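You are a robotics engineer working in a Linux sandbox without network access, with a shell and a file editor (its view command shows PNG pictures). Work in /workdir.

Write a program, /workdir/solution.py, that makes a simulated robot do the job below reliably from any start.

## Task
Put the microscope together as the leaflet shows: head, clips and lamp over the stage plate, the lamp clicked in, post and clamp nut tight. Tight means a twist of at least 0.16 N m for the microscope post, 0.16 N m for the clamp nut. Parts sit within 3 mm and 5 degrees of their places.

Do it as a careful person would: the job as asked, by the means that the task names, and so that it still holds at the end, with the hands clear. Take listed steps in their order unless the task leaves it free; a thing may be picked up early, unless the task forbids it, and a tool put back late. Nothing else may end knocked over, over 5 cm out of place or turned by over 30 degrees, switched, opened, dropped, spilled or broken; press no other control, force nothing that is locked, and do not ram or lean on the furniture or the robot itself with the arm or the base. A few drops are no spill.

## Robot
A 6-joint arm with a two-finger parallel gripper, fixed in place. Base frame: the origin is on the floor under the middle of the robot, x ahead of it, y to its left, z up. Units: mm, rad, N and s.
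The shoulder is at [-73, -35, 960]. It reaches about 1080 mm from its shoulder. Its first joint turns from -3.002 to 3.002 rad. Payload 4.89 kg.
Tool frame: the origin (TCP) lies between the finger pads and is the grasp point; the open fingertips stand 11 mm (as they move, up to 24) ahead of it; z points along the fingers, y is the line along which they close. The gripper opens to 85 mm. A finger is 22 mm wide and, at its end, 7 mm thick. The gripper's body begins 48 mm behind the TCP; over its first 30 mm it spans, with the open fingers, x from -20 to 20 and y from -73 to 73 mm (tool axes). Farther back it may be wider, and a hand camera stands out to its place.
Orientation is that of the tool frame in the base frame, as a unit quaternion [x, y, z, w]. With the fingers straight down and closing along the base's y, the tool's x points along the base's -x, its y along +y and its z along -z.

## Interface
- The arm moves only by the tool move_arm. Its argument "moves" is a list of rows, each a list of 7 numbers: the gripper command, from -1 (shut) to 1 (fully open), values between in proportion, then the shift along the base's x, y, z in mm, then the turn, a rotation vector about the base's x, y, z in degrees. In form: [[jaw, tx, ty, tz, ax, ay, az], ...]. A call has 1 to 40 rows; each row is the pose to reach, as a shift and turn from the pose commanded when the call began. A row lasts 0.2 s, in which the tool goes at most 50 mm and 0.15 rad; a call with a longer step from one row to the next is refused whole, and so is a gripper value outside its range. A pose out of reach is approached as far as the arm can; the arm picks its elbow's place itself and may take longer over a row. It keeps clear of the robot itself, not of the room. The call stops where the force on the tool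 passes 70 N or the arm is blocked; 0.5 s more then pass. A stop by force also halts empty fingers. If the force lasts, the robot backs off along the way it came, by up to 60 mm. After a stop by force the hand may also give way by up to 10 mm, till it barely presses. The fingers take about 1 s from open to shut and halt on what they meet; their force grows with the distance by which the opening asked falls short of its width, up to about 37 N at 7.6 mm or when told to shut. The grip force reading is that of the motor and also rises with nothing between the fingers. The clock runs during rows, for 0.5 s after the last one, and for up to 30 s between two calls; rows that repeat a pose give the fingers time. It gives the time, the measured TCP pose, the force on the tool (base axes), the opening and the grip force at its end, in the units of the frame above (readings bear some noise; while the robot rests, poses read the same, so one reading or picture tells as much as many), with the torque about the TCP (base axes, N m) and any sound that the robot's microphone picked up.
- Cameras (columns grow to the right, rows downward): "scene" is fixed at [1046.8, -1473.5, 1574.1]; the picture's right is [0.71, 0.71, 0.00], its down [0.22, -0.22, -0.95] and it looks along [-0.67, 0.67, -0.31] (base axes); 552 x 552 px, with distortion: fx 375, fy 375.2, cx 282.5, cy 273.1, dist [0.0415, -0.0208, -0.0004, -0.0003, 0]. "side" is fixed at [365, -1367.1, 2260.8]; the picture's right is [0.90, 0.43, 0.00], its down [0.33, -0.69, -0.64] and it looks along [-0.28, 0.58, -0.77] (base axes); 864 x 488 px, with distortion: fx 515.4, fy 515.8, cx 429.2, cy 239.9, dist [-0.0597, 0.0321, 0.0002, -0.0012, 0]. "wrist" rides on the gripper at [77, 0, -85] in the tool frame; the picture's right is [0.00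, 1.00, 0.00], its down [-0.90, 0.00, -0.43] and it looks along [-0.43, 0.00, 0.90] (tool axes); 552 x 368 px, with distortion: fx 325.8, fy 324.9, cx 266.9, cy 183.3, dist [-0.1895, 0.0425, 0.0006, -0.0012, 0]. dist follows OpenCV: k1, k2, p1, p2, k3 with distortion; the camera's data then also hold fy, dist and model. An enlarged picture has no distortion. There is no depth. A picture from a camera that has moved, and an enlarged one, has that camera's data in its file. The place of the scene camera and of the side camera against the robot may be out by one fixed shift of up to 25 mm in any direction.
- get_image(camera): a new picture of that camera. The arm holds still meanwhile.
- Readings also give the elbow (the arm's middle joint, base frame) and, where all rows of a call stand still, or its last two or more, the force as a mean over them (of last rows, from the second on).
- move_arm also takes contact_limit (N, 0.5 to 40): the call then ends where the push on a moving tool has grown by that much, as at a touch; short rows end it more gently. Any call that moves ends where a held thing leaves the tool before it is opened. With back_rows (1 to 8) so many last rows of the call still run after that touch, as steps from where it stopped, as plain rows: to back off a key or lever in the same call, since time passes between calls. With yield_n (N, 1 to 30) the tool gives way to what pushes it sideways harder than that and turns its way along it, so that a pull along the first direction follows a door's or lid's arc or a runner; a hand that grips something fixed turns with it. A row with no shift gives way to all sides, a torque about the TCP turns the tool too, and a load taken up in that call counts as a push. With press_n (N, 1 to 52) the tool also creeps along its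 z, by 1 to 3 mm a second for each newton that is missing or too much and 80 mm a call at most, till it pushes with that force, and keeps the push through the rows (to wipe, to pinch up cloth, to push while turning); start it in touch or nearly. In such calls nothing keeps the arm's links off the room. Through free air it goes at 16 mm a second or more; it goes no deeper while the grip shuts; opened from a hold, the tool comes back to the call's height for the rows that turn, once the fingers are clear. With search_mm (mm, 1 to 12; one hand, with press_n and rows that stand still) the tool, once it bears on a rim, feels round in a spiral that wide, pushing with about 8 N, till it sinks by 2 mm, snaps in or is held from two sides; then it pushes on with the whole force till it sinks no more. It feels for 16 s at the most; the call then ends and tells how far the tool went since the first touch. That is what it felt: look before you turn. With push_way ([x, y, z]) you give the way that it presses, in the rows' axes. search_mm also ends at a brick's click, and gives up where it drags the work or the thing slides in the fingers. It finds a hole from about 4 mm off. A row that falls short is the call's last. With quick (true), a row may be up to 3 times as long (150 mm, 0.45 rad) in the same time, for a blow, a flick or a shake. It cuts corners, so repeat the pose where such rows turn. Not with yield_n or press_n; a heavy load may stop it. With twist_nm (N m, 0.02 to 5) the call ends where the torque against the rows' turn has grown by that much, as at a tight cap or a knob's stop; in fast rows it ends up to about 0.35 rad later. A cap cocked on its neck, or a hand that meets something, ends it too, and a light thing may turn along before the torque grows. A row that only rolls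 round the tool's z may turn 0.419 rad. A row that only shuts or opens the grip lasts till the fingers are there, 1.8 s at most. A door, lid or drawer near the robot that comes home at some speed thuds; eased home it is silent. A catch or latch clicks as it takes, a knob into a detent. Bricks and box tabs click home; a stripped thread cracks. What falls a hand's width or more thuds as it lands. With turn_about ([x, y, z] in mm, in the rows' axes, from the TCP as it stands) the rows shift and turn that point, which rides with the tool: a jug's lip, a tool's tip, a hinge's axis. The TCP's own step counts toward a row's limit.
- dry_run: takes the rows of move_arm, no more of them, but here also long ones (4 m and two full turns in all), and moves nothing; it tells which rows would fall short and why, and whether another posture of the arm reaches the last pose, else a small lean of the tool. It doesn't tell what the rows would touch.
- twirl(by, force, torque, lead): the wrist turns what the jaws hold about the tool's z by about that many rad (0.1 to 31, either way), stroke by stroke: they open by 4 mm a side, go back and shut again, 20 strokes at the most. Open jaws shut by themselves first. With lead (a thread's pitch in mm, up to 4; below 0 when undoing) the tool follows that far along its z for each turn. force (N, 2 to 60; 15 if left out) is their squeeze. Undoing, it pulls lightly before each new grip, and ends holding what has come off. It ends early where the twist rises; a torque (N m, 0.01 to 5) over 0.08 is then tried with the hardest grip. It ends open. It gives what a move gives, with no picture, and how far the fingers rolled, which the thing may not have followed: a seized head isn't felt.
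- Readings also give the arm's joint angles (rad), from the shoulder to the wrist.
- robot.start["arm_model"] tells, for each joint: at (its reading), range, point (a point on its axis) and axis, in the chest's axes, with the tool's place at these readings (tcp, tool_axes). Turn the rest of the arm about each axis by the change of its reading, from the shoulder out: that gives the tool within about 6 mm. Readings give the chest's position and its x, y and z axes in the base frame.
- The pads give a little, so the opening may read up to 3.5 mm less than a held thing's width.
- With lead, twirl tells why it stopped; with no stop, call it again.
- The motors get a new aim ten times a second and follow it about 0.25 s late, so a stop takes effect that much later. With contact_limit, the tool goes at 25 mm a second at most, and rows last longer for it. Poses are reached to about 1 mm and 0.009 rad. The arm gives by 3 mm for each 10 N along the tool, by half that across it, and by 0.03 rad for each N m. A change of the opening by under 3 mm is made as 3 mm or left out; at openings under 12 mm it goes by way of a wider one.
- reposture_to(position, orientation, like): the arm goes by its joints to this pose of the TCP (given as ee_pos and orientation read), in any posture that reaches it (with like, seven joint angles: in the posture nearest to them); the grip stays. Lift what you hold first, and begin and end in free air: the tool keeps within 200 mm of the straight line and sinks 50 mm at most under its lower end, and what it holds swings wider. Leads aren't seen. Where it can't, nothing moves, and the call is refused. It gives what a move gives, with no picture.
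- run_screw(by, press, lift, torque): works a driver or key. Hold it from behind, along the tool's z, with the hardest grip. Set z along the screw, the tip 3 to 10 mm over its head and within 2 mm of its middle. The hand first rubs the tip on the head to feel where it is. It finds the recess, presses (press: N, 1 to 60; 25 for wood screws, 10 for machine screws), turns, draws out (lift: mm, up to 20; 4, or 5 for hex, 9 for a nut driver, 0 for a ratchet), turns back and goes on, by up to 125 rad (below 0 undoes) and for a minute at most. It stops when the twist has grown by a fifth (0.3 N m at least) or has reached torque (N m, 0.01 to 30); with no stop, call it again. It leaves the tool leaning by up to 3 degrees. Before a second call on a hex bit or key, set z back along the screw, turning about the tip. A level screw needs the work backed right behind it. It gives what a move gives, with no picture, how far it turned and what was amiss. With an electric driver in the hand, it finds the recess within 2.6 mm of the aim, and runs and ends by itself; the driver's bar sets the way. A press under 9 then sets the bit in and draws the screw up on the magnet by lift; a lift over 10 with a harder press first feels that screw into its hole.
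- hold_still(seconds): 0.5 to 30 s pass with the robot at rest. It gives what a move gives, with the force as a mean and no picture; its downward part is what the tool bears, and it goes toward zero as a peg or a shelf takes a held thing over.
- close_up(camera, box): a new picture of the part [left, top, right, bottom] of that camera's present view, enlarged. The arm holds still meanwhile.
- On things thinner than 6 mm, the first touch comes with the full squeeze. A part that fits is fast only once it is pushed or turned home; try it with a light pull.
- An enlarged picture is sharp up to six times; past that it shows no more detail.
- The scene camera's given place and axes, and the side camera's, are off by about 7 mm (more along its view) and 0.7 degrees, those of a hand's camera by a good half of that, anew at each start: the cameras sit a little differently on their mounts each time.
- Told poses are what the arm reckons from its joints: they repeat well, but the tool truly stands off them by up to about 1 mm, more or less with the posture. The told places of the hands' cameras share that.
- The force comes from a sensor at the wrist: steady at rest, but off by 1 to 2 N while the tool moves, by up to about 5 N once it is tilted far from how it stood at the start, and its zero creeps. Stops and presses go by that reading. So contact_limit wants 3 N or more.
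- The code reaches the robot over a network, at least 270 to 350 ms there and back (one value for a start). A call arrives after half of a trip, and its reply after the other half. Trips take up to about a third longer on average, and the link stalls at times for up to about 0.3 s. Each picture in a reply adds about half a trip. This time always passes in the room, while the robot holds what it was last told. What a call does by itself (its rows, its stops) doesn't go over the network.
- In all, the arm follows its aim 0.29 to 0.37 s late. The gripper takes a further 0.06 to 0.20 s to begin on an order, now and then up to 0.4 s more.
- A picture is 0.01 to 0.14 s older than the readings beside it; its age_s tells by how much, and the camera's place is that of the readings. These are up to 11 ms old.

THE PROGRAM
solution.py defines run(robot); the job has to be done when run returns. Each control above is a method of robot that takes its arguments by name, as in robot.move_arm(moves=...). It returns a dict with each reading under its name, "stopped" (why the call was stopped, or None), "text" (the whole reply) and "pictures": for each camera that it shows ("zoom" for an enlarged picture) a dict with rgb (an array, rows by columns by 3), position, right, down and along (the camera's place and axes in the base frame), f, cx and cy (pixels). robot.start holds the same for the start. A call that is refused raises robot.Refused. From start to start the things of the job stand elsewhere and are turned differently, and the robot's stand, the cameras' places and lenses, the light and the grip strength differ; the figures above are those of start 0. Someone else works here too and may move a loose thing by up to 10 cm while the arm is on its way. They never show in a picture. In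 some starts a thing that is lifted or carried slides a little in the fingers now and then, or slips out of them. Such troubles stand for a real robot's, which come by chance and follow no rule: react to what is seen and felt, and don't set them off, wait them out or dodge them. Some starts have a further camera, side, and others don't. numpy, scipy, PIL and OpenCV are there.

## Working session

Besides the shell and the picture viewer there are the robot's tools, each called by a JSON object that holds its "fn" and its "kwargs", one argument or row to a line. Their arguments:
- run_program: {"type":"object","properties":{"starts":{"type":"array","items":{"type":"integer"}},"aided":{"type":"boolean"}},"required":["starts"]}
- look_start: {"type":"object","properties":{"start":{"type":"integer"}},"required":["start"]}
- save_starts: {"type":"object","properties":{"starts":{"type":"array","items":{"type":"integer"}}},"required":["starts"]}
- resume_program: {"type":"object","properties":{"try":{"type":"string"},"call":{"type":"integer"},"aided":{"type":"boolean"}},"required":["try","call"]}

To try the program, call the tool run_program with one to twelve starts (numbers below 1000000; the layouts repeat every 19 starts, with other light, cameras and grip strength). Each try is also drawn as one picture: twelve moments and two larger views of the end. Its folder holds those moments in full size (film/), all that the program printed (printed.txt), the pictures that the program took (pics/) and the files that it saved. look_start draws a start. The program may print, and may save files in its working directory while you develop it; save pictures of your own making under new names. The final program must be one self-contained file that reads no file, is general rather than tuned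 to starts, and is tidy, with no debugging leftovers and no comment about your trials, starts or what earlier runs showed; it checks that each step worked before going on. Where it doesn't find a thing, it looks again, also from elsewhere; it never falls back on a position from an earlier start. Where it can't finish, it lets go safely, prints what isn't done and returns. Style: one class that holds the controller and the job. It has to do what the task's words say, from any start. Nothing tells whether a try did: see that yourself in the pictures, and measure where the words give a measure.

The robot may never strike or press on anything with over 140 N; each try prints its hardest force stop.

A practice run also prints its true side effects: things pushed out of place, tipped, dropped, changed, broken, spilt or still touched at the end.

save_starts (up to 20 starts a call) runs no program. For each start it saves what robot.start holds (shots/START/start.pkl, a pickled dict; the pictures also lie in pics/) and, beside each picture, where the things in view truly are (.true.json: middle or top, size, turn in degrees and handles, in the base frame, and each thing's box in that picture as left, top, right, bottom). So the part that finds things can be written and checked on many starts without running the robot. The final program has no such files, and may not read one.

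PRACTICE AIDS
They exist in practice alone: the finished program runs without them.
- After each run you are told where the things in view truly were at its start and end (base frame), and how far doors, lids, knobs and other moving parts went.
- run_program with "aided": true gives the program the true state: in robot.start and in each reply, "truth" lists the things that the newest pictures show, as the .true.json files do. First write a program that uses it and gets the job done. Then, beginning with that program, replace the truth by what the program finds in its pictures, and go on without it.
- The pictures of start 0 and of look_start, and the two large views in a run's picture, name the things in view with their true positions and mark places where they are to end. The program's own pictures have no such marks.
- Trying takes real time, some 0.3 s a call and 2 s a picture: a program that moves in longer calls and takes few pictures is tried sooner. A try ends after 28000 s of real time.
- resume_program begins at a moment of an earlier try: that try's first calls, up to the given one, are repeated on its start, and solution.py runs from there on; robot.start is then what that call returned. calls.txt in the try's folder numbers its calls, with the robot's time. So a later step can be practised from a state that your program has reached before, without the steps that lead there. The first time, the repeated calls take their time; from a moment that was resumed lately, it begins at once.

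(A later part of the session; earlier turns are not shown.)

{"fn": "run_program", "kwargs": {
  "starts": [212,213,214,215,216,217,218,219,220,221,222,223]
}}

```text
start 212: the program ran to its end; ended at 1157 s after 400 calls; force stops 0; side effects: none; picture: runs/049_start212/film.png
truly, at the start (base frame, mm): round stage plate middle [269.0, 690.0, 754.0], turned -48.0 degrees; stage clip middle [152.0, 630.0, 752.0], turned -53.0 degrees; stage clip middle [214.0, 611.0, 758.0], turned -48.0 degrees; stop ring middle [171.0, 710.0, 750.0], turned -48.0 degrees; focus arm middle [129.0, 787.0, 764.0], turned -48.0 degrees; microscope head middle [569.0, 359.0, 797.0], turned -52.0 degrees; eyepiece middle [413.0, 414.0, 766.0], turned -52.0 degrees; eyepiece middle [453.0, 363.0, 766.0], turned -52.0 degrees; spot lamp middle [486.0, 437.0, 752.0], turned -114.0 degrees; microscope post middle [223.0, 757.0, 811.0], turned -48.0 degrees; clamp nut middle [128.0, 673.0, 753.0], turned -48.0 degrees; blue parts tray middle [179.0, 724.0, 748.0], turned -48.0 degrees
truly, at the end (base frame, mm): round stage plate middle [340.0, 537.0, 762.0], turned -65.0 degrees; stage clip middle [368.0, 537.0, 763.0], turned -45.0 degrees; stage clip middle [339.0, 566.0, 763.0], turned -45.0 degrees; stop ring middle [398.0, 595.0, 842.0], turned -74.0 degrees; focus arm middle [365.0, 562.0, 868.0], turned -44.0 degrees; microscope head middle [340.0, 536.0, 889.0], turned -44.0 degrees; eyepiece middle [310.0, 545.0, 937.0], turned -41.0 degrees; eyepiece middle [351.0, 506.0, 937.0], turned -29.0 degrees; spot lamp middle [393.0, 539.0, 788.0], turned -45.0 degrees; microscope post middle [398.0, 596.0, 833.0], turned -54.0 degrees; clamp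 nut middle [398.0, 596.0, 897.0], turned -178.0 degrees; microscope foot middle [357.0, 555.0, 759.0], turned -45.0 degrees; microscope leaflet middle [594.0, 736.0, 873.0], turned -54.0 degrees; blue parts tray middle [179.0, 724.0, 748.0], turned -48.0 degrees; blue parts tray middle [509.0, 381.0, 748.0], turned -52.0 degrees
truly, parts that move: brown mailer front wall turns from 90 (shut) to 0 (open) degrees: 0 at the start, 0 to 0 on the way, 0 at the end; brown mailer right front ear turns from 90 (shut) to 0 (open) degrees: -0 at the start, -0 to -0 on the way, -0 at the end; brown mailer left outer wall turns from 90 (shut) to 0 (open) degrees: 0 at the start, 0 to 0 on the way, 0 at the end; brown mailer left inner wall turns from 90 (shut) to 0 (open) degrees: 0 at the start, 0 to 0 on the way, 0 at the end; brown mailer right inner wall turns from 90 (shut) to 0 (open) degrees: 0 at the start, 0 to 0 on the way, 0 at the end
The microscope is assembled.

start 213: the program ran to its end; ended at 2204 s after 734 calls; force stops 1, the hardest at 87 N; side effects: none; picture: runs/049_start213/film.png
truly, at the start (base frame, mm): round stage plate middle [264.0, 801.0, 754.0], turned -34.0 degrees; stage clip middle [192.0, 737.0, 758.0], turned -34.0 degrees; stage clip middle [230.0, 711.0, 758.0], turned -34.0 degrees; stop ring middle [178.0, 793.0, 750.0], turned 131.0 degrees; focus arm middle [105.0, 861.0, 764.0], turned -34.0 degrees; microscope head middle [518.0, 338.0, 797.0], turned 20.0 degrees; eyepiece middle [380.0, 435.0, 766.0], turned -50.0 degrees; eyepiece middle [519.0, 454.0, 766.0], turned -49.0 degrees; spot lamp middle [449.0, 460.0, 752.0], turned -12.0 degrees; microscope post middle [203.0, 855.0, 811.0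], turned -34.0 degrees; clamp nut middle [132.0, 750.0, 753.0], turned -34.0 degrees; microscope foot middle [357.0, 626.0, 759.0], turned -45.0 degrees; blue parts tray middle [168.0, 812.0, 748.0], turned -34.0 degrees
truly, at the end (base frame, mm): round stage plate middle [408.0, 688.0, 762.0], turned -97.0 degrees; stage clip middle [423.0, 712.0, 763.0], turned -72.0 degrees; stage clip middle [432.0, 673.0, 763.0], turned -78.0 degrees; stop ring middle [488.0, 708.0, 842.0], turned 85.0 degrees; focus arm middle [445.0, 690.0, 868.0], turned -67.0 degrees; microscope head middle [410.0, 676.0, 889.0], turned -67.0 degrees; eyepiece middle [387.0, 696.0, 937.0], turned -56.0 degrees; eyepiece middle [408.0, 645.0, 937.0], turned -70.0 degrees; spot lamp middle [455.0, 662.0, 788.0], turned -75.0 degrees; microscope post middle [488.0, 708.0, 833.0], turned -65.0 degrees; clamp nut middle [488.0, 708.0, 897.0], turned 163.0 degrees
arm: it does not come free
arm: it cannot be found
arm: the arm was stopped on its way
arm: it cannot be found
arm: it cannot be found
Stopped: the arm could not be fitted.
Not done: arm, head.

start 214: the program ran to its end; ended at 1320 s after 468 calls; force stops 0; side effects: none; picture: runs/049_start214/film.png
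truly, at the start (base frame, mm): round stage plate middle [232.0, 797.0, 754.0], turned -47.0 degrees; stage clip middle [127.0, 721.0, 752.0], turned -36.0 degrees; stage clip middle [179.0, 716.0, 758.0], turned -47.0 degrees; stop ring middle [134.0, 815.0, 750.0], turned -47.0 degrees; focus arm middle [91.0, 891.0, 764.0], turned -47.0 degrees; microscope head middle [525.0, 447.0, 797.0], turned -39.0 degrees; eyepiece middle [360.0, 466.0, 766.0], turned -39.0 degrees; eyepiece middle [467.0, 415.0, 766.0], turned 51.0 degrees; spot lamp middle [430.0, 528.0, 752.0], turned -130.0 degrees; microscope post middle [185.0, 863.0, 811.0], turned -47.0 degrees; clamp nut middle [92.0, 776.0, 753.0], turned -47.0 degrees; blue parts tray middle [461.0, 455.0, 748.0], turned -39.0 degrees
truly, at the end (base frame, mm): round stage plate middle [307.0, 642.0, 762.0], turned -52.0 degrees; stage clip middle [335.0, 642.0, 763.0], turned -43.0 degrees; stage clip middle [305.0, 671.0, 763.0], turned -43.0 degrees; stop ring middle [363.0, 702.0, 842.0], turned -83.0 degrees; focus arm middle [331.0, 669.0, 868.0], turned -43.0 degrees; microscope head middle [306.0, 643.0, 889.0], turned -44.0 degrees; eyepiece middle [276.0, 652.0, 937.0], turned -34.0 degrees; eyepiece middle [316.0, 613.0, 937.0], turned 58.0 degrees; spot lamp middle [360.0, 646.0, 788.0], turned -43.0 degrees; microscope post middle [363.0, 703.0, 833.0], turned -79.0 degrees; clamp nut middle [363.0, 703.0, 897.0], turned 178.0 degrees; microscope foot middle [323.0, 661.0, 759.0], turned -43.0 degrees; microscope leaflet middle [467.0, 910.0, 873.0], turned -35.0 degrees; blue parts tray middle [142.0, 829.0, 748.0], turned -47.0 degrees; blue parts tray middle [461.0, 455.0, 748.0], turned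 -39.0 degrees
nut: it has been moved
The microscope is assembled.

start 215: the program ran to its end; ended at 1215 s after 423 calls; force stops 0; side effects: none; picture: runs/049_start215/film.png
truly, at the start (base frame, mm): round stage plate middle [547.0, 449.0, 754.0], turned -104.0 degrees; stage clip middle [462.0, 495.0, 758.0], turned -104.0 degrees; stage clip middle [451.0, 450.0, 758.0], turned -104.0 degrees; stop ring middle [509.0, 542.0, 750.0], turned -104.0 degrees; focus arm middle [550.0, 619.0, 764.0], turned -104.0 degrees; microscope head middle [570.0, 65.0, 797.0], turned 105.0 degrees; eyepiece middle [438.0, 100.0, 766.0], turned -76.0 degrees; eyepiece middle [502.0, 78.0, 766.0], turned 113.0 degrees; spot lamp middle [484.0, -6.0, 752.0], turned -165.0 degrees; microscope post middle [577.0, 524.0, 811.0], turned -104.0 degrees; clamp nut middle [454.0, 556.0, 753.0], turned -104.0 degrees; microscope foot middle [545.0, 290.0, 759.0], turned -90.0 degrees; microscope leaflet middle [806.0, 287.0, 873.0], turned -84.0 degrees; blue parts tray middle [512.0, 31.0, 748.0], turned -76.0 degrees; blue parts tray middle [525.0, 543.0, 748.0], turned -104.0 degrees
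truly, at the end (base frame, mm): round stage plate middle [520.0, 290.0, 762.0], turned -134.0 degrees; stage clip middle [540.0, 269.0, 763.0], turned -90.0 degrees; stage clip middle [540.0, 311.0, 763.0], turned -91.0 degrees; stop ring middle [603.0, 289.0, 842.0], turned -129.0 degrees; focus arm middle [556.0, 290.0, 868.0], turned -91.0 degrees; microscope head middle [520.0, 290.0, 889.0], turned -90.0 degrees; eyepiece middle [506.0, 262.0, 937.0], turned -78.0 degrees; eyepiece middle [506.0, 318.0, 937.0], turned 121.0 degrees; spot lamp middle [559.0, 253.0, 788.0], turned -90.0 degrees; microscope post middle [603.0, 289.0, 833.0], turned -112.0 degrees; clamp nut middle [603.0, 289.0, 897.0], turned 150.0 degrees; microscope foot middle [545.0, 290.0, 759.0], turned -90.0 degrees; microscope leaflet middle [806.0, 287.0, 873.0], turned -84.0 degrees; blue parts tray middle [525.0, 543.0, 748.0], turned -104.0 degrees; blue parts tray middle [512.0, 31.0, 748.0], turned -76.0 degrees
The microscope is assembled.

start 216: the program ran to its end; ended at 1218 s after 412 calls; force stops 0; side effects: none; picture: runs/049_start216/film.png
truly, at the start (base frame, mm): round stage plate middle [265.0, 753.0, 754.0], turned -45.0 degrees; stage clip middle [182.0, 703.0, 758.0], turned -45.0 degrees; stage clip middle [215.0, 670.0, 758.0], turned -45.0 degrees; stop ring middle [157.0, 789.0, 750.0], turned -134.0 degrees; focus arm middle [120.0, 841.0, 764.0], turned -45.0 degrees; microscope head middle [518.0, 354.0, 797.0], turned 82.0 degrees; eyepiece middle [402.0, 469.0, 766.0], turned -52.0 degrees; eyepiece middle [453.0, 449.0, 766.0], turned -32.0 degrees; spot lamp middle [502.0, 501.0, 753.0], turned -9.0 degrees; microscope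 post middle [216.0, 817.0, 811.0], turned -45.0 degrees; clamp nut middle [126.0, 727.0, 753.0], turned -45.0 degrees; blue parts tray middle [173.0, 781.0, 748.0], turned -45.0 degrees
truly, at the end (base frame, mm): round stage plate middle [340.0, 608.0, 762.0], turned -77.0 degrees; stage clip middle [339.0, 637.0, 763.0], turned -44.0 degrees; stage clip middle [368.0, 607.0, 763.0], turned -45.0 degrees; stop ring middle [398.0, 666.0, 842.0], turned 148.0 degrees; focus arm middle [365.0, 634.0, 868.0], turned -45.0 degrees; microscope head middle [339.0, 608.0, 889.0], turned -45.0 degrees; eyepiece middle [310.0, 618.0, 937.0], turned -33.0 degrees; eyepiece middle [349.0, 578.0, 937.0], turned -13.0 degrees; spot lamp middle [393.0, 610.0, 788.0], turned -44.0 degrees; microscope post middle [398.0, 667.0, 833.0], turned -69.0 degrees; clamp nut middle [398.0, 667.0, 897.0], turned 170.0 degrees; microscope foot middle [357.0, 626.0, 759.0], turned -45.0 degrees; microscope leaflet middle [536.0, 865.0, 873.0], turned -27.0 degrees; blue parts tray middle [173.0, 781.0, 748.0], turned -45.0 degrees; blue parts tray middle [498.0, 435.0, 748.0], turned -52.0 degrees
The microscope is assembled.

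start 217: the program ran to its end; ended at 1334 s after 445 calls; force stops 0; side effects: none; picture: runs/049_start217/film.png
truly, at the start (base frame, mm): round stage plate middle [231.0, 720.0, 754.0], turned -43.0 degrees; stop ring middle [141.0, 717.0, 750.0], turned 132.0 degrees; focus arm middle [83.0, 804.0, 764.0], turned -43.0 degrees; microscope head middle [501.0, 344.0, 797.0], turned 65.0 degrees; eyepiece middle [382.0, 427.0, 766.0], turned -41.0 degrees; eyepiece middle [414.0, 391.0, 766.0], turned 132.0 degrees; spot lamp middle [450.0, 445.0, 752.0], turned 149.0 degrees; microscope post middle [180.0, 782.0, 811.0], turned -43.0 degrees; clamp nut middle [92.0, 690.0, 753.0], turned -43.0 degrees; blue parts tray middle [482.0, 414.0, 748.0], turned -41.0 degrees
truly, at the end (base frame, mm): round stage plate middle [304.0, 573.0, 762.0], turned -66.0 degrees; stage clip middle [333.0, 572.0, 763.0], turned -45.0 degrees; stage clip middle [303.0, 602.0, 763.0], turned -46.0 degrees; stop ring middle [363.0, 631.0, 842.0], turned 114.0 degrees; focus arm middle [330.0, 598.0, 868.0], turned -44.0 degrees; microscope head middle [305.0, 572.0, 889.0], turned -45.0 degrees; eyepiece middle [276.0, 582.0, 937.0], turned 10.0 degrees; eyepiece middle [315.0, 542.0, 937.0], turned 142.0 degrees; spot lamp middle [358.0, 574.0, 788.0], turned -45.0 degrees; microscope post middle [363.0, 632.0, 833.0], turned -56.0 degrees; clamp nut middle [363.0, 631.0, 897.0], turned 24.0 degrees; microscope foot middle [322.0, 591.0, 759.0], turned -45.0 degrees; microscope leaflet middle [447.0, 824.0, 873.0], turned -51.0 degrees; blue parts tray middle [138.0, 746.0, 748.0], turned -43.0 degrees; blue parts tray middle [482.0, 413.0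, 748.0], turned -41.0 degrees
nut: it has been moved
The microscope is assembled.

start 218: the program ran to its end; ended at 1207 s after 435 calls; force stops 0; side effects: none; picture: runs/049_start218/film.png
truly, at the start (base frame, mm): round stage plate middle [230.0, 859.0, 754.0], turned -45.0 degrees; stage clip middle [147.0, 809.0, 758.0], turned -45.0 degrees; stage clip middle [180.0, 776.0, 758.0], turned -45.0 degrees; stop ring middle [142.0, 882.0, 750.0], turned -45.0 degrees; focus arm middle [85.0, 947.0, 764.0], turned -45.0 degrees; microscope head middle [556.0, 550.0, 797.0], turned -52.0 degrees; eyepiece middle [400.0, 605.0, 766.0], turned -52.0 degrees; eyepiece middle [483.0, 649.0, 766.0], turned 87.0 degrees; spot lamp middle [483.0, 523.0, 752.0], turned 89.0 degrees; microscope post middle [180.0, 923.0, 811.0], turned -45.0 degrees; clamp nut middle [91.0, 833.0, 753.0], turned -45.0 degrees; blue parts tray middle [496.0, 572.0, 748.0], turned -52.0 degrees; microscope foot middle [322.0, 732.0, 759.0], turned -45.0 degrees
truly, at the end (base frame, mm): round stage plate middle [304.0, 714.0, 762.0], turned -54.0 degrees; stage clip middle [303.0, 743.0, 763.0], turned -45.0 degrees; stage clip middle [333.0, 713.0, 763.0], turned -45.0 degrees; stop ring middle [363.0, 773.0, 842.0], turned -57.0 degrees; focus arm middle [329.0, 740.0, 868.0], turned -45.0 degrees; microscope head middle [304.0, 714.0, 889.0], turned -45.0 degrees; eyepiece middle [313.0, 685.0, 937.0], turned -42.0 degrees; eyepiece middle [274.0, 724.0, 937.0], turned 91.0 degrees; spot lamp middle [358.0, 716.0, 788.0], turned -45.0 degrees; microscope post middle [363.0, 773.0, 833.0], turned -50.0 degrees; clamp nut middle [363.0, 773.0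, 897.0], turned -156.0 degrees; microscope foot middle [322.0, 732.0, 759.0], turned -45.0 degrees; microscope leaflet middle [479.0, 957.0, 873.0], turned -49.0 degrees; blue parts tray middle [138.0, 887.0, 748.0], turned -45.0 degrees; blue parts tray middle [496.0, 572.0, 748.0], turned -52.0 degrees
The microscope is assembled.

start 219: the program ran to its end; ended at 1258 s after 431 calls; force stops 0; side effects: none; picture: runs/049_start219/film.png
truly, at the start (base frame, mm): round stage plate middle [230.0, 788.0, 754.0], turned -45.0 degrees; stage clip middle [180.0, 706.0, 758.0], turned -45.0 degrees; stop ring middle [131.0, 803.0, 750.0], turned -45.0 degrees; focus arm middle [85.0, 877.0, 764.0], turned -45.0 degrees; microscope head middle [540.0, 462.0, 797.0], turned -45.0 degrees; eyepiece middle [378.0, 499.0, 766.0], turned -45.0 degrees; eyepiece middle [397.0, 457.0, 766.0], turned -39.0 degrees; spot lamp middle [512.0, 543.0, 752.0], turned 71.0 degrees; microscope post middle [180.0, 852.0, 811.0], turned -45.0 degrees; clamp nut middle [91.0, 762.0, 753.0], turned -45.0 degrees
truly, at the end (base frame, mm): round stage plate middle [304.0, 643.0, 762.0], turned -54.0 degrees; stage clip middle [333.0, 643.0, 763.0], turned -45.0 degrees; stop ring middle [363.0, 702.0, 842.0], turned -64.0 degrees; focus arm middle [329.0, 669.0, 868.0], turned -45.0 degrees; microscope head middle [304.0, 644.0, 889.0], turned -45.0 degrees; eyepiece middle [274.0, 653.0, 937.0], turned -73.0 degrees; eyepiece middle [314.0, 614.0, 937.0], turned -34.0 degrees; spot lamp middle [358.0, 645.0, 788.0], turned -45.0 degrees; microscope post middle [363.0, 702.0, 833.0], turned -55.0 degrees; clamp nut middle [363.0, 702.0, 897.0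], turned -174.0 degrees; microscope foot middle [322.0, 661.0, 759.0], turned -45.0 degrees; microscope leaflet middle [518.0, 869.0, 873.0], turned -37.0 degrees; blue parts tray middle [479.0, 476.0, 748.0], turned -45.0 degrees; blue parts tray middle [138.0, 817.0, 748.0], turned -45.0 degrees
truly, parts that move: brown mailer front wall turns from 90 (shut) to 0 (open) degrees: 0 at the start, 0 to 0 on the way, 0 at the end; brown mailer right front ear turns from 90 (shut) to 0 (open) degrees: -0 at the start, -0 to -0 on the way, -0 at the end
The microscope is assembled.

start 220: the program ran to its end; ended at 1329 s after 473 calls; force stops 0; side effects: none; picture: runs/049_start220/film.png
truly, at the start (base frame, mm): round stage plate middle [159.0, 788.0, 754.0], turned -45.0 degrees; stage clip middle [69.0, 769.0, 752.0], turned -39.0 degrees; stage clip middle [109.0, 706.0, 758.0], turned -45.0 degrees; stop ring middle [78.0, 808.0, 750.0], turned -128.0 degrees; focus arm middle [14.0, 877.0, 764.0], turned -45.0 degrees; microscope head middle [473.0, 476.0, 797.0], turned -48.0 degrees; eyepiece middle [314.0, 521.0, 766.0], turned -48.0 degrees; eyepiece middle [381.0, 418.0, 766.0], turned -66.0 degrees; spot lamp middle [363.0, 525.0, 752.0], turned -147.0 degrees; microscope post middle [110.0, 852.0, 811.0], turned -45.0 degrees; clamp nut middle [39.0, 773.0, 753.0], turned -69.0 degrees
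truly, at the end (base frame, mm): round stage plate middle [234.0, 644.0, 762.0], turned -91.0 degrees; stage clip middle [262.0, 643.0, 763.0], turned -45.0 degrees; stage clip middle [233.0, 672.0, 763.0], turned -45.0 degrees; stop ring middle [292.0, 701.0, 842.0], turned -142.0 degrees; focus arm middle [260.0, 668.0, 868.0], turned -44.0 degrees; microscope head middle [235.0, 642.0, 889.0], turned -45.0 degrees; eyepiece middle [205.0, 652.0, 937.0], turned -74.0 degrees; eyepiece middle [245.0, 612.0, 937.0], turned -62.0 degrees; spot lamp middle [287.0, 645.0, 788.0], turned -45.0 degrees; microscope post middle [292.0, 702.0, 833.0], turned -60.0 degrees; clamp nut middle [292.0, 702.0, 897.0], turned 73.0 degrees; microscope foot middle [251.0, 661.0, 759.0], turned -45.0 degrees; microscope leaflet middle [434.0, 885.0, 873.0], turned -50.0 degrees; blue parts tray middle [67.0, 817.0, 748.0], turned -45.0 degrees; blue parts tray middle [411.0, 495.0, 748.0], turned -48.0 degrees
The microscope is assembled.

start 221: the program ran to its end; ended at 1426 s after 522 calls; force stops 0; side effects: none; picture: runs/049_start221/film.png
truly, at the start (base frame, mm): round stage plate middle [159.0, 718.0, 754.0], turned -45.0 degrees; stage clip middle [76.0, 668.0, 758.0], turned -45.0 degrees; stage clip middle [109.0, 635.0, 758.0], turned -45.0 degrees; stop ring middle [60.0, 732.0, 750.0], turned -45.0 degrees; focus arm middle [14.0, 806.0, 764.0], turned -45.0 degrees; microscope head middle [434.0, 334.0, 797.0], turned -95.0 degrees; eyepiece middle [307.0, 384.0, 766.0], turned -31.0 degrees; eyepiece middle [381.0, 433.0, 766.0], turned -146.0 degrees; spot lamp middle [515.0, 416.0, 752.0], turned 54.0 degrees; microscope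 post middle [110.0, 781.0, 811.0], turned -45.0 degrees; clamp nut middle [20.0, 692.0, 753.0], turned -45.0 degrees; blue parts tray middle [67.0, 746.0, 748.0], turned -45.0 degrees
truly, at the end (base frame, mm): round stage plate middle [234.0, 573.0, 762.0], turned -60.0 degrees; stage clip middle [234.0, 602.0, 763.0], turned -46.0 degrees; stage clip middle [263.0, 572.0, 763.0], turned -46.0 degrees; stop ring middle [294.0, 630.0, 842.0], turned -68.0 degrees; focus arm middle [260.0, 598.0, 868.0], turned -46.0 degrees; microscope head middle [234.0, 573.0, 889.0], turned -47.0 degrees; eyepiece middle [243.0, 543.0, 937.0], turned 42.0 degrees; eyepiece middle [204.0, 583.0, 937.0], turned -133.0 degrees; spot lamp middle [288.0, 574.0, 788.0], turned -46.0 degrees; microscope post middle [294.0, 630.0, 833.0], turned -66.0 degrees; clamp nut middle [294.0, 630.0, 897.0], turned -162.0 degrees; microscope foot middle [252.0, 590.0, 759.0], turned -46.0 degrees; microscope leaflet middle [475.0, 764.0, 873.0], turned -44.0 degrees; blue parts tray middle [67.0, 746.0, 748.0], turned -45.0 degrees; blue parts tray middle [408.0, 388.0, 748.0], turned -31.0 degrees
eyepiece 2: it slipped out of the fingers
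The microscope is assembled.

start 222: the program ran to its end; ended at 1259 s after 421 calls; force stops 0; side effects: none; picture: runs/049_start222/film.png
truly, at the start (base frame, mm): round stage plate middle [207.0, 697.0, 754.0], turned -43.0 degrees; stage clip middle [126.0, 643.0, 758.0], turned -43.0 degrees; stage clip middle [160.0, 612.0, 758.0], turned -43.0 degrees; stop ring middle [107.0, 707.0, 750.0], turned -43.0 degrees; focus arm middle [58.0, 779.0, 764.0], turned -43.0 degrees; microscope head middle [465.0, 290.0, 797.0], turned 13.0 degrees; eyepiece middle [373.0, 422.0, 766.0], turned -58.0 degrees; eyepiece middle [433.0, 379.0, 766.0], turned 76.0 degrees; spot lamp middle [440.0, 445.0, 752.0], turned -149.0 degrees; microscope post middle [155.0, 758.0, 811.0], turned -43.0 degrees; clamp nut middle [69.0, 665.0, 753.0], turned -43.0 degrees; blue parts tray middle [465.0, 379.0, 748.0], turned -58.0 degrees; microscope foot middle [286.0, 555.0, 759.0], turned -45.0 degrees
truly, at the end (base frame, mm): round stage plate middle [269.0, 536.0, 762.0], turned -59.0 degrees; stage clip middle [268.0, 566.0, 763.0], turned -45.0 degrees; stage clip middle [297.0, 536.0, 763.0], turned -46.0 degrees; stop ring middle [328.0, 594.0, 842.0], turned -62.0 degrees; focus arm middle [295.0, 561.0, 868.0], turned -44.0 degrees; microscope head middle [270.0, 535.0, 889.0], turned -44.0 degrees; eyepiece middle [240.0, 544.0, 937.0], turned -47.0 degrees; eyepiece middle [280.0, 506.0, 937.0], turned 95.0 degrees; spot lamp middle [322.0, 538.0, 788.0], turned -45.0 degrees; microscope post middle [328.0, 595.0, 833.0], turned -61.0 degrees; clamp nut middle [328.0, 595.0, 897.0], turned 26.0 degrees; microscope foot middle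 [287.0, 554.0, 759.0], turned -46.0 degrees; microscope leaflet middle [497.0, 717.0, 873.0], turned -47.0 degrees; blue parts tray middle [114.0, 721.0, 748.0], turned -43.0 degrees; blue parts tray middle [465.0, 379.0, 748.0], turned -58.0 degrees
The microscope is assembled.

start 223: the program ran to its end; ended at 1199 s after 425 calls; force stops 0; side effects: none; picture: runs/049_start223/film.png
truly, at the start (base frame, mm): round stage plate middle [230.0, 788.0, 754.0], turned -45.0 degrees; stage clip middle [147.0, 738.0, 758.0], turned -45.0 degrees; stage clip middle [180.0, 706.0, 758.0], turned -45.0 degrees; stop ring middle [131.0, 803.0, 750.0], turned -45.0 degrees; focus arm middle [85.0, 877.0, 764.0], turned -45.0 degrees; microscope head middle [513.0, 513.0, 797.0], turned -143.0 degrees; eyepiece middle [373.0, 490.0, 766.0], turned -47.0 degrees; eyepiece middle [430.0, 468.0, 766.0], turned 81.0 degrees; spot lamp middle [486.0, 374.0, 752.0], turned 155.0 degrees; microscope post middle [180.0, 852.0, 811.0], turned -45.0 degrees; clamp nut middle [91.0, 762.0, 753.0], turned -45.0 degrees; blue parts tray middle [138.0, 817.0, 748.0], turned -45.0 degrees
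truly, at the end (base frame, mm): round stage plate middle [303.0, 643.0, 762.0], turned -63.0 degrees; stage clip middle [303.0, 671.0, 763.0], turned -46.0 degrees; stage clip middle [332.0, 642.0, 763.0], turned -45.0 degrees; stop ring middle [362.0, 701.0, 842.0], turned -53.0 degrees; focus arm middle [329.0, 668.0, 868.0], turned -46.0 degrees; microscope head middle [303.0, 642.0, 889.0], turned -46.0 degrees; eyepiece middle [274.0, 653.0, 937.0], turned -43.0 degrees; eyepiece middle [312.0, 612.0, 937.0], turned 83.0 degrees; spot lamp middle [357.0, 644.0, 788.0], turned -46.0 degrees; microscope post middle [362.0, 701.0, 833.0], turned -58.0 degrees; clamp nut middle [362.0, 701.0, 897.0], turned -174.0 degrees; microscope foot middle [321.0, 660.0, 759.0], turned -45.0 degrees; microscope leaflet middle [497.0, 861.0, 873.0], turned -31.0 degrees; blue parts tray middle [471.0, 465.0, 748.0], turned -47.0 degrees; blue parts tray middle [138.0, 817.0, 748.0], turned -45.0 degrees
The microscope is assembled.
```

```bash
cd /workdir/runs; for s in 212 217 220 222 213; do echo $s $(grep -n twirl 049_start$s/calls.txt | awk '{printf "%s ", $1}' | sed 's/[0-9]*://g'); done; ls 049_start213/pics | wc -l; ls 049_start213/pics | sed -n '100,104p'; awk '{printf "%s:%s ", $1, substr($4,1,2)}' 049_start213/calls.txt | cut -c1500-4200
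```

```text
212 178 179 264 265 266
217 181 182 294 295 296 302
220 251 252 339 340 341
222 181 182 274 275 276 282
213 176 177 278 279 280
604
141_zoom.png
145_zoom.json
145_zoom.png
151_zoom.json
151_zoom.png
mo 231:mo 232:mo 233:mo 234:cl 235:mo 236:cl 237:mo 238:cl 239:mo 240:cl 241:mo 242:cl 243:mo 244:mo 245:cl 246:mo 247:mo 248:cl 249:mo 250:mo 251:cl 252:cl 253:mo 254:mo 255:mo 256:mo 257:mo 258:cl 259:mo 260:cl 261:mo 262:cl 263:mo 264:cl 265:mo 266:mo 267:cl 268:mo 269:mo 270:cl 271:mo 272:mo 273:cl 274:cl 275:mo 276:mo 277:mo 278:tw 279:tw 280:tw 281:mo 282:mo 283:mo 284:mo 285:mo 286:mo 287:mo 288:mo 289:mo 290:mo 291:mo 292:mo 293:mo 294:mo 295:mo 296:mo 297:mo 298:cl 299:mo 300:cl 301:mo 302:cl 303:mo 304:cl 305:mo 306:cl 307:mo 308:cl 309:mo 310:cl 311:mo 312:cl 313:mo 314:cl 315:mo 316:cl 317:mo 318:cl 319:mo 320:cl 321:mo 322:cl 323:mo 324:mo 325:cl 326:mo 327:mo 328:cl 329:mo 330:mo 331:cl 332:cl 333:mo 334:mo 335:mo 336:mo 337:mo 338:cl 339:mo 340:cl 341:mo 342:cl 343:mo 344:cl 345:mo 346:cl 347:mo 348:cl 349:mo 350:cl 351:mo 352:cl 353:mo 354:cl 355:mo 356:cl 357:mo 358:cl 359:mo 360:cl 361:mo 362:cl 363:mo 364:mo 365:cl 366:mo 367:mo 368:cl 369:mo 370:mo 371:cl 372:cl 373:mo 374:mo 375:mo 376:mo 377:mo 378:cl 379:mo 380:cl 381:mo 382:cl 383:mo 384:cl 385:mo 386:cl 387:mo 388:cl 389:mo 390:mo 391:cl 392:mo 393:mo 394:cl 395:mo 396:mo 397:cl 398:cl 399:mo 400:mo 401:mo 402:mo 403:mo 404:mo 405:cl 406:mo 407:cl 408:mo 409:cl 410:mo 411:cl 412:mo 413:cl 414:mo 415:cl 416:mo 417:cl 418:mo 419:cl 420:mo 421:cl 422:mo 423:cl 424:mo 425:mo 426:cl 427:mo 428:mo 429:cl 430:mo 431:mo 432:mo 433:mo 434:cl 435:mo 436:cl 437:mo 438:cl 439:mo 440:cl 441:mo 442:cl 443:mo 444:cl 445:mo 446:cl 447:mo 448:cl 449:mo 450:cl 451:mo 452:cl 453:mo 454:cl 455:mo 456:cl 457:mo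 458:cl 459:mo 460:cl 461:mo 462:cl 463:mo 464:cl 465:mo 466:cl 467:mo 468:cl 469:mo 470:cl 471:mo 472:cl 473:mo 474:cl 475:mo 476:cl 477:mo 478:cl 479:mo 480:cl 481:mo 482:cl 483:mo 484:cl 485:mo 486:cl 487:mo 488:cl 489:mo 490:cl 491:mo 492:cl 493:mo 494:cl 495:mo 496:cl 497:mo 498:cl 499:mo 500:cl 501:mo 502:cl 503:mo 504:cl 505:mo 506:cl 507:mo 508:cl 509:mo 510:cl 511:mo 512:cl 513:mo 514:cl 515:mo 516:cl 517:mo 518:cl 519:mo 520:cl 521:mo 522:cl 523:mo 524:cl 525:mo 526:cl 527:mo 528:cl 529:mo 530:cl 531:mo 532:cl 533:mo 534:mo 535:cl 536:mo 537:cl 538:mo 539:cl 540:mo 541:cl 542:mo 543:cl 544:mo 545:cl 546:mo 547:cl 548:mo 549:cl 550:mo 551:cl 552:mo 553:cl 554:mo 555:cl 556:mo 557:cl 558:mo 559:cl 560:mo 561:cl 562:mo 563:cl 564:mo 565:cl 566:mo 567:cl 568:mo 569:cl 570:mo 571:cl 572:mo 573:cl 574:mo 575:cl 576:mo 577:cl 578:mo 579:cl 580:mo 581:cl 582:mo 583:cl 584:mo 585:cl 586:mo 587:cl 588:mo 589:cl 590:mo 591:cl 592:mo 593:cl 594:mo 595:cl 596:mo 597:cl 598:mo 599:cl 600:mo 601:cl 602:mo 603:cl 604:mo 605:cl 606:mo 607:cl 608:mo 609:cl 610:mo 611:cl 612:mo 613:cl 614:mo 615:cl 616
```

View /workdir/runs/049_start213/film.png

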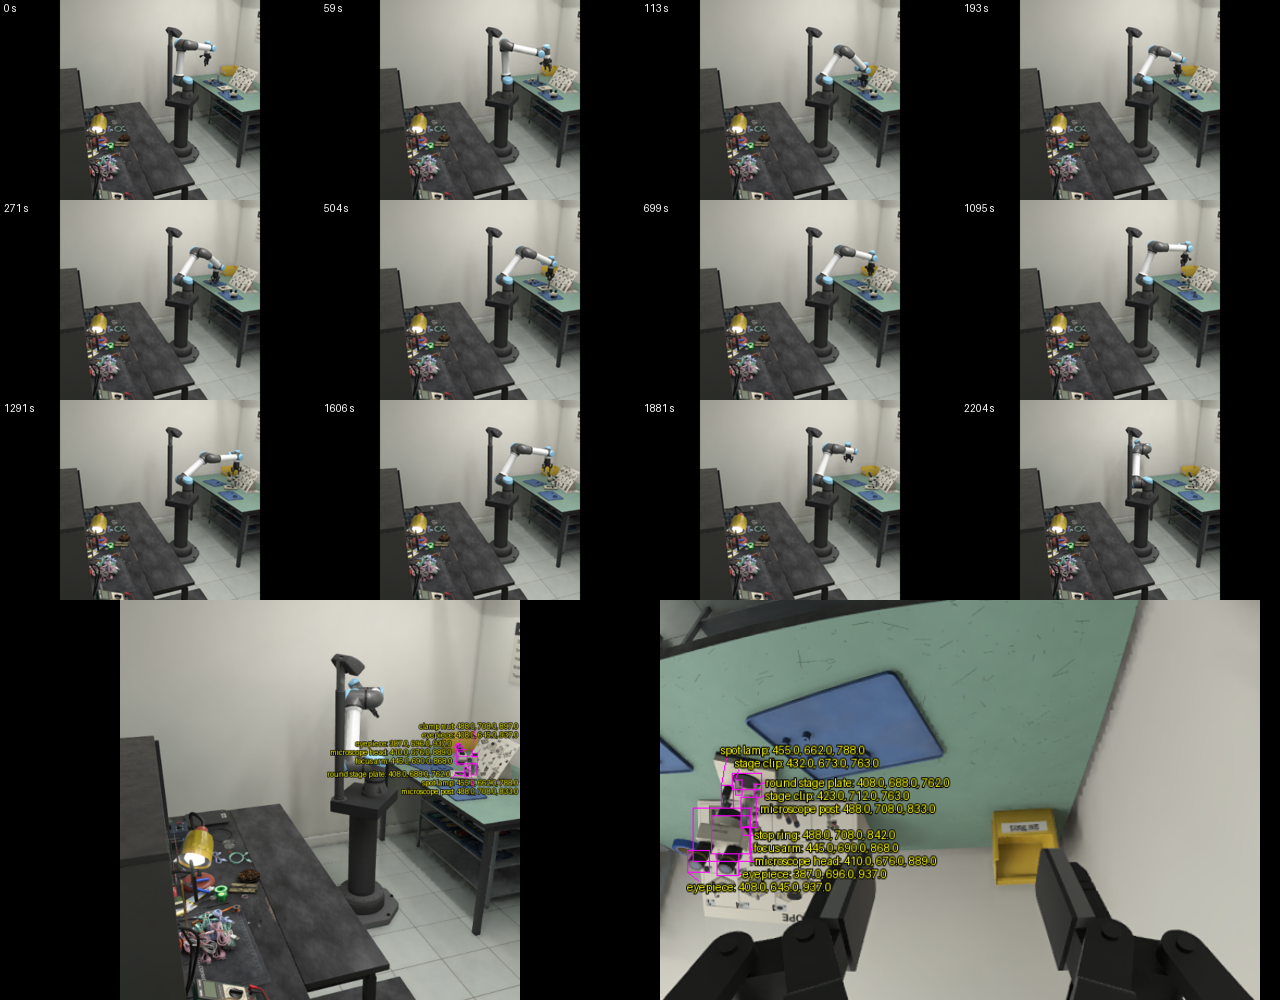

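```bash
cd /workdir/runs/049_start213; python3 - <<'EOF'
import cv2, numpy as np, glob, os
ims=[]
for n in (388,398,405,407,409,411,413,415,417,419,421,423,426,429,434,436):
    f=f'pics/{n:03d}_zoom.png'
    if os.path.exists(f):
        im=cv2.resize(cv2.imread(f),(368,245)); cv2.putText(im,str(n),(4,20),0,0.7,(0,255,255),2); ims.append(im)
while len(ims)%4: ims.append(np.zeros_like(ims[0]))
cv2.imwrite('/workdir/pics/m1.png',np.vstack([np.hstack(ims[i:i+4]) for i in range(0,len(ims),4)]))
EOF
sed -n 396,440p calls.txt | tr '\n' ';'
```

```text
396 1138.4 s move_arm;397 1138.7 s close_up;398 1139.3 s close_up;399 1142.0 s move_arm;400 1161.2 s move_arm;401 1162.5 s move_arm;402 1164.1 s move_arm;403 1166.3 s move_arm;404 1168.3 s move_arm;405 1168.7 s close_up;406 1173.8 s move_arm;407 1174.2 s close_up;408 1177.3 s move_arm;409 1177.6 s close_up;410 1181.7 s move_arm;411 1182.0 s close_up;412 1187.2 s move_arm;413 1187.6 s close_up;414 1192.5 s move_arm;415 1192.9 s close_up;416 1196.6 s move_arm;417 1197.0 s close_up;418 1200.3 s move_arm;419 1200.7 s close_up;420 1205.1 s move_arm;421 1205.5 s close_up;422 1213.0 s move_arm;423 1213.5 s close_up;424 1224.8 s move_arm;425 1229.4 s move_arm;426 1229.7 s close_up;427 1233.8 s move_arm;428 1235.5 s move_arm;429 1235.8 s close_up;430 1238.0 s move_arm;431 1240.2 s move_arm;432 1242.7 s move_arm;433 1245.7 s move_arm;434 1246.1 s close_up;435 1249.6 s move_arm;436 1250.0 s close_up;437 1252.9 s move_arm;438 1253.2 s close_up;439 1257.4 s move_arm;440 1257.8 s close_up;
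```

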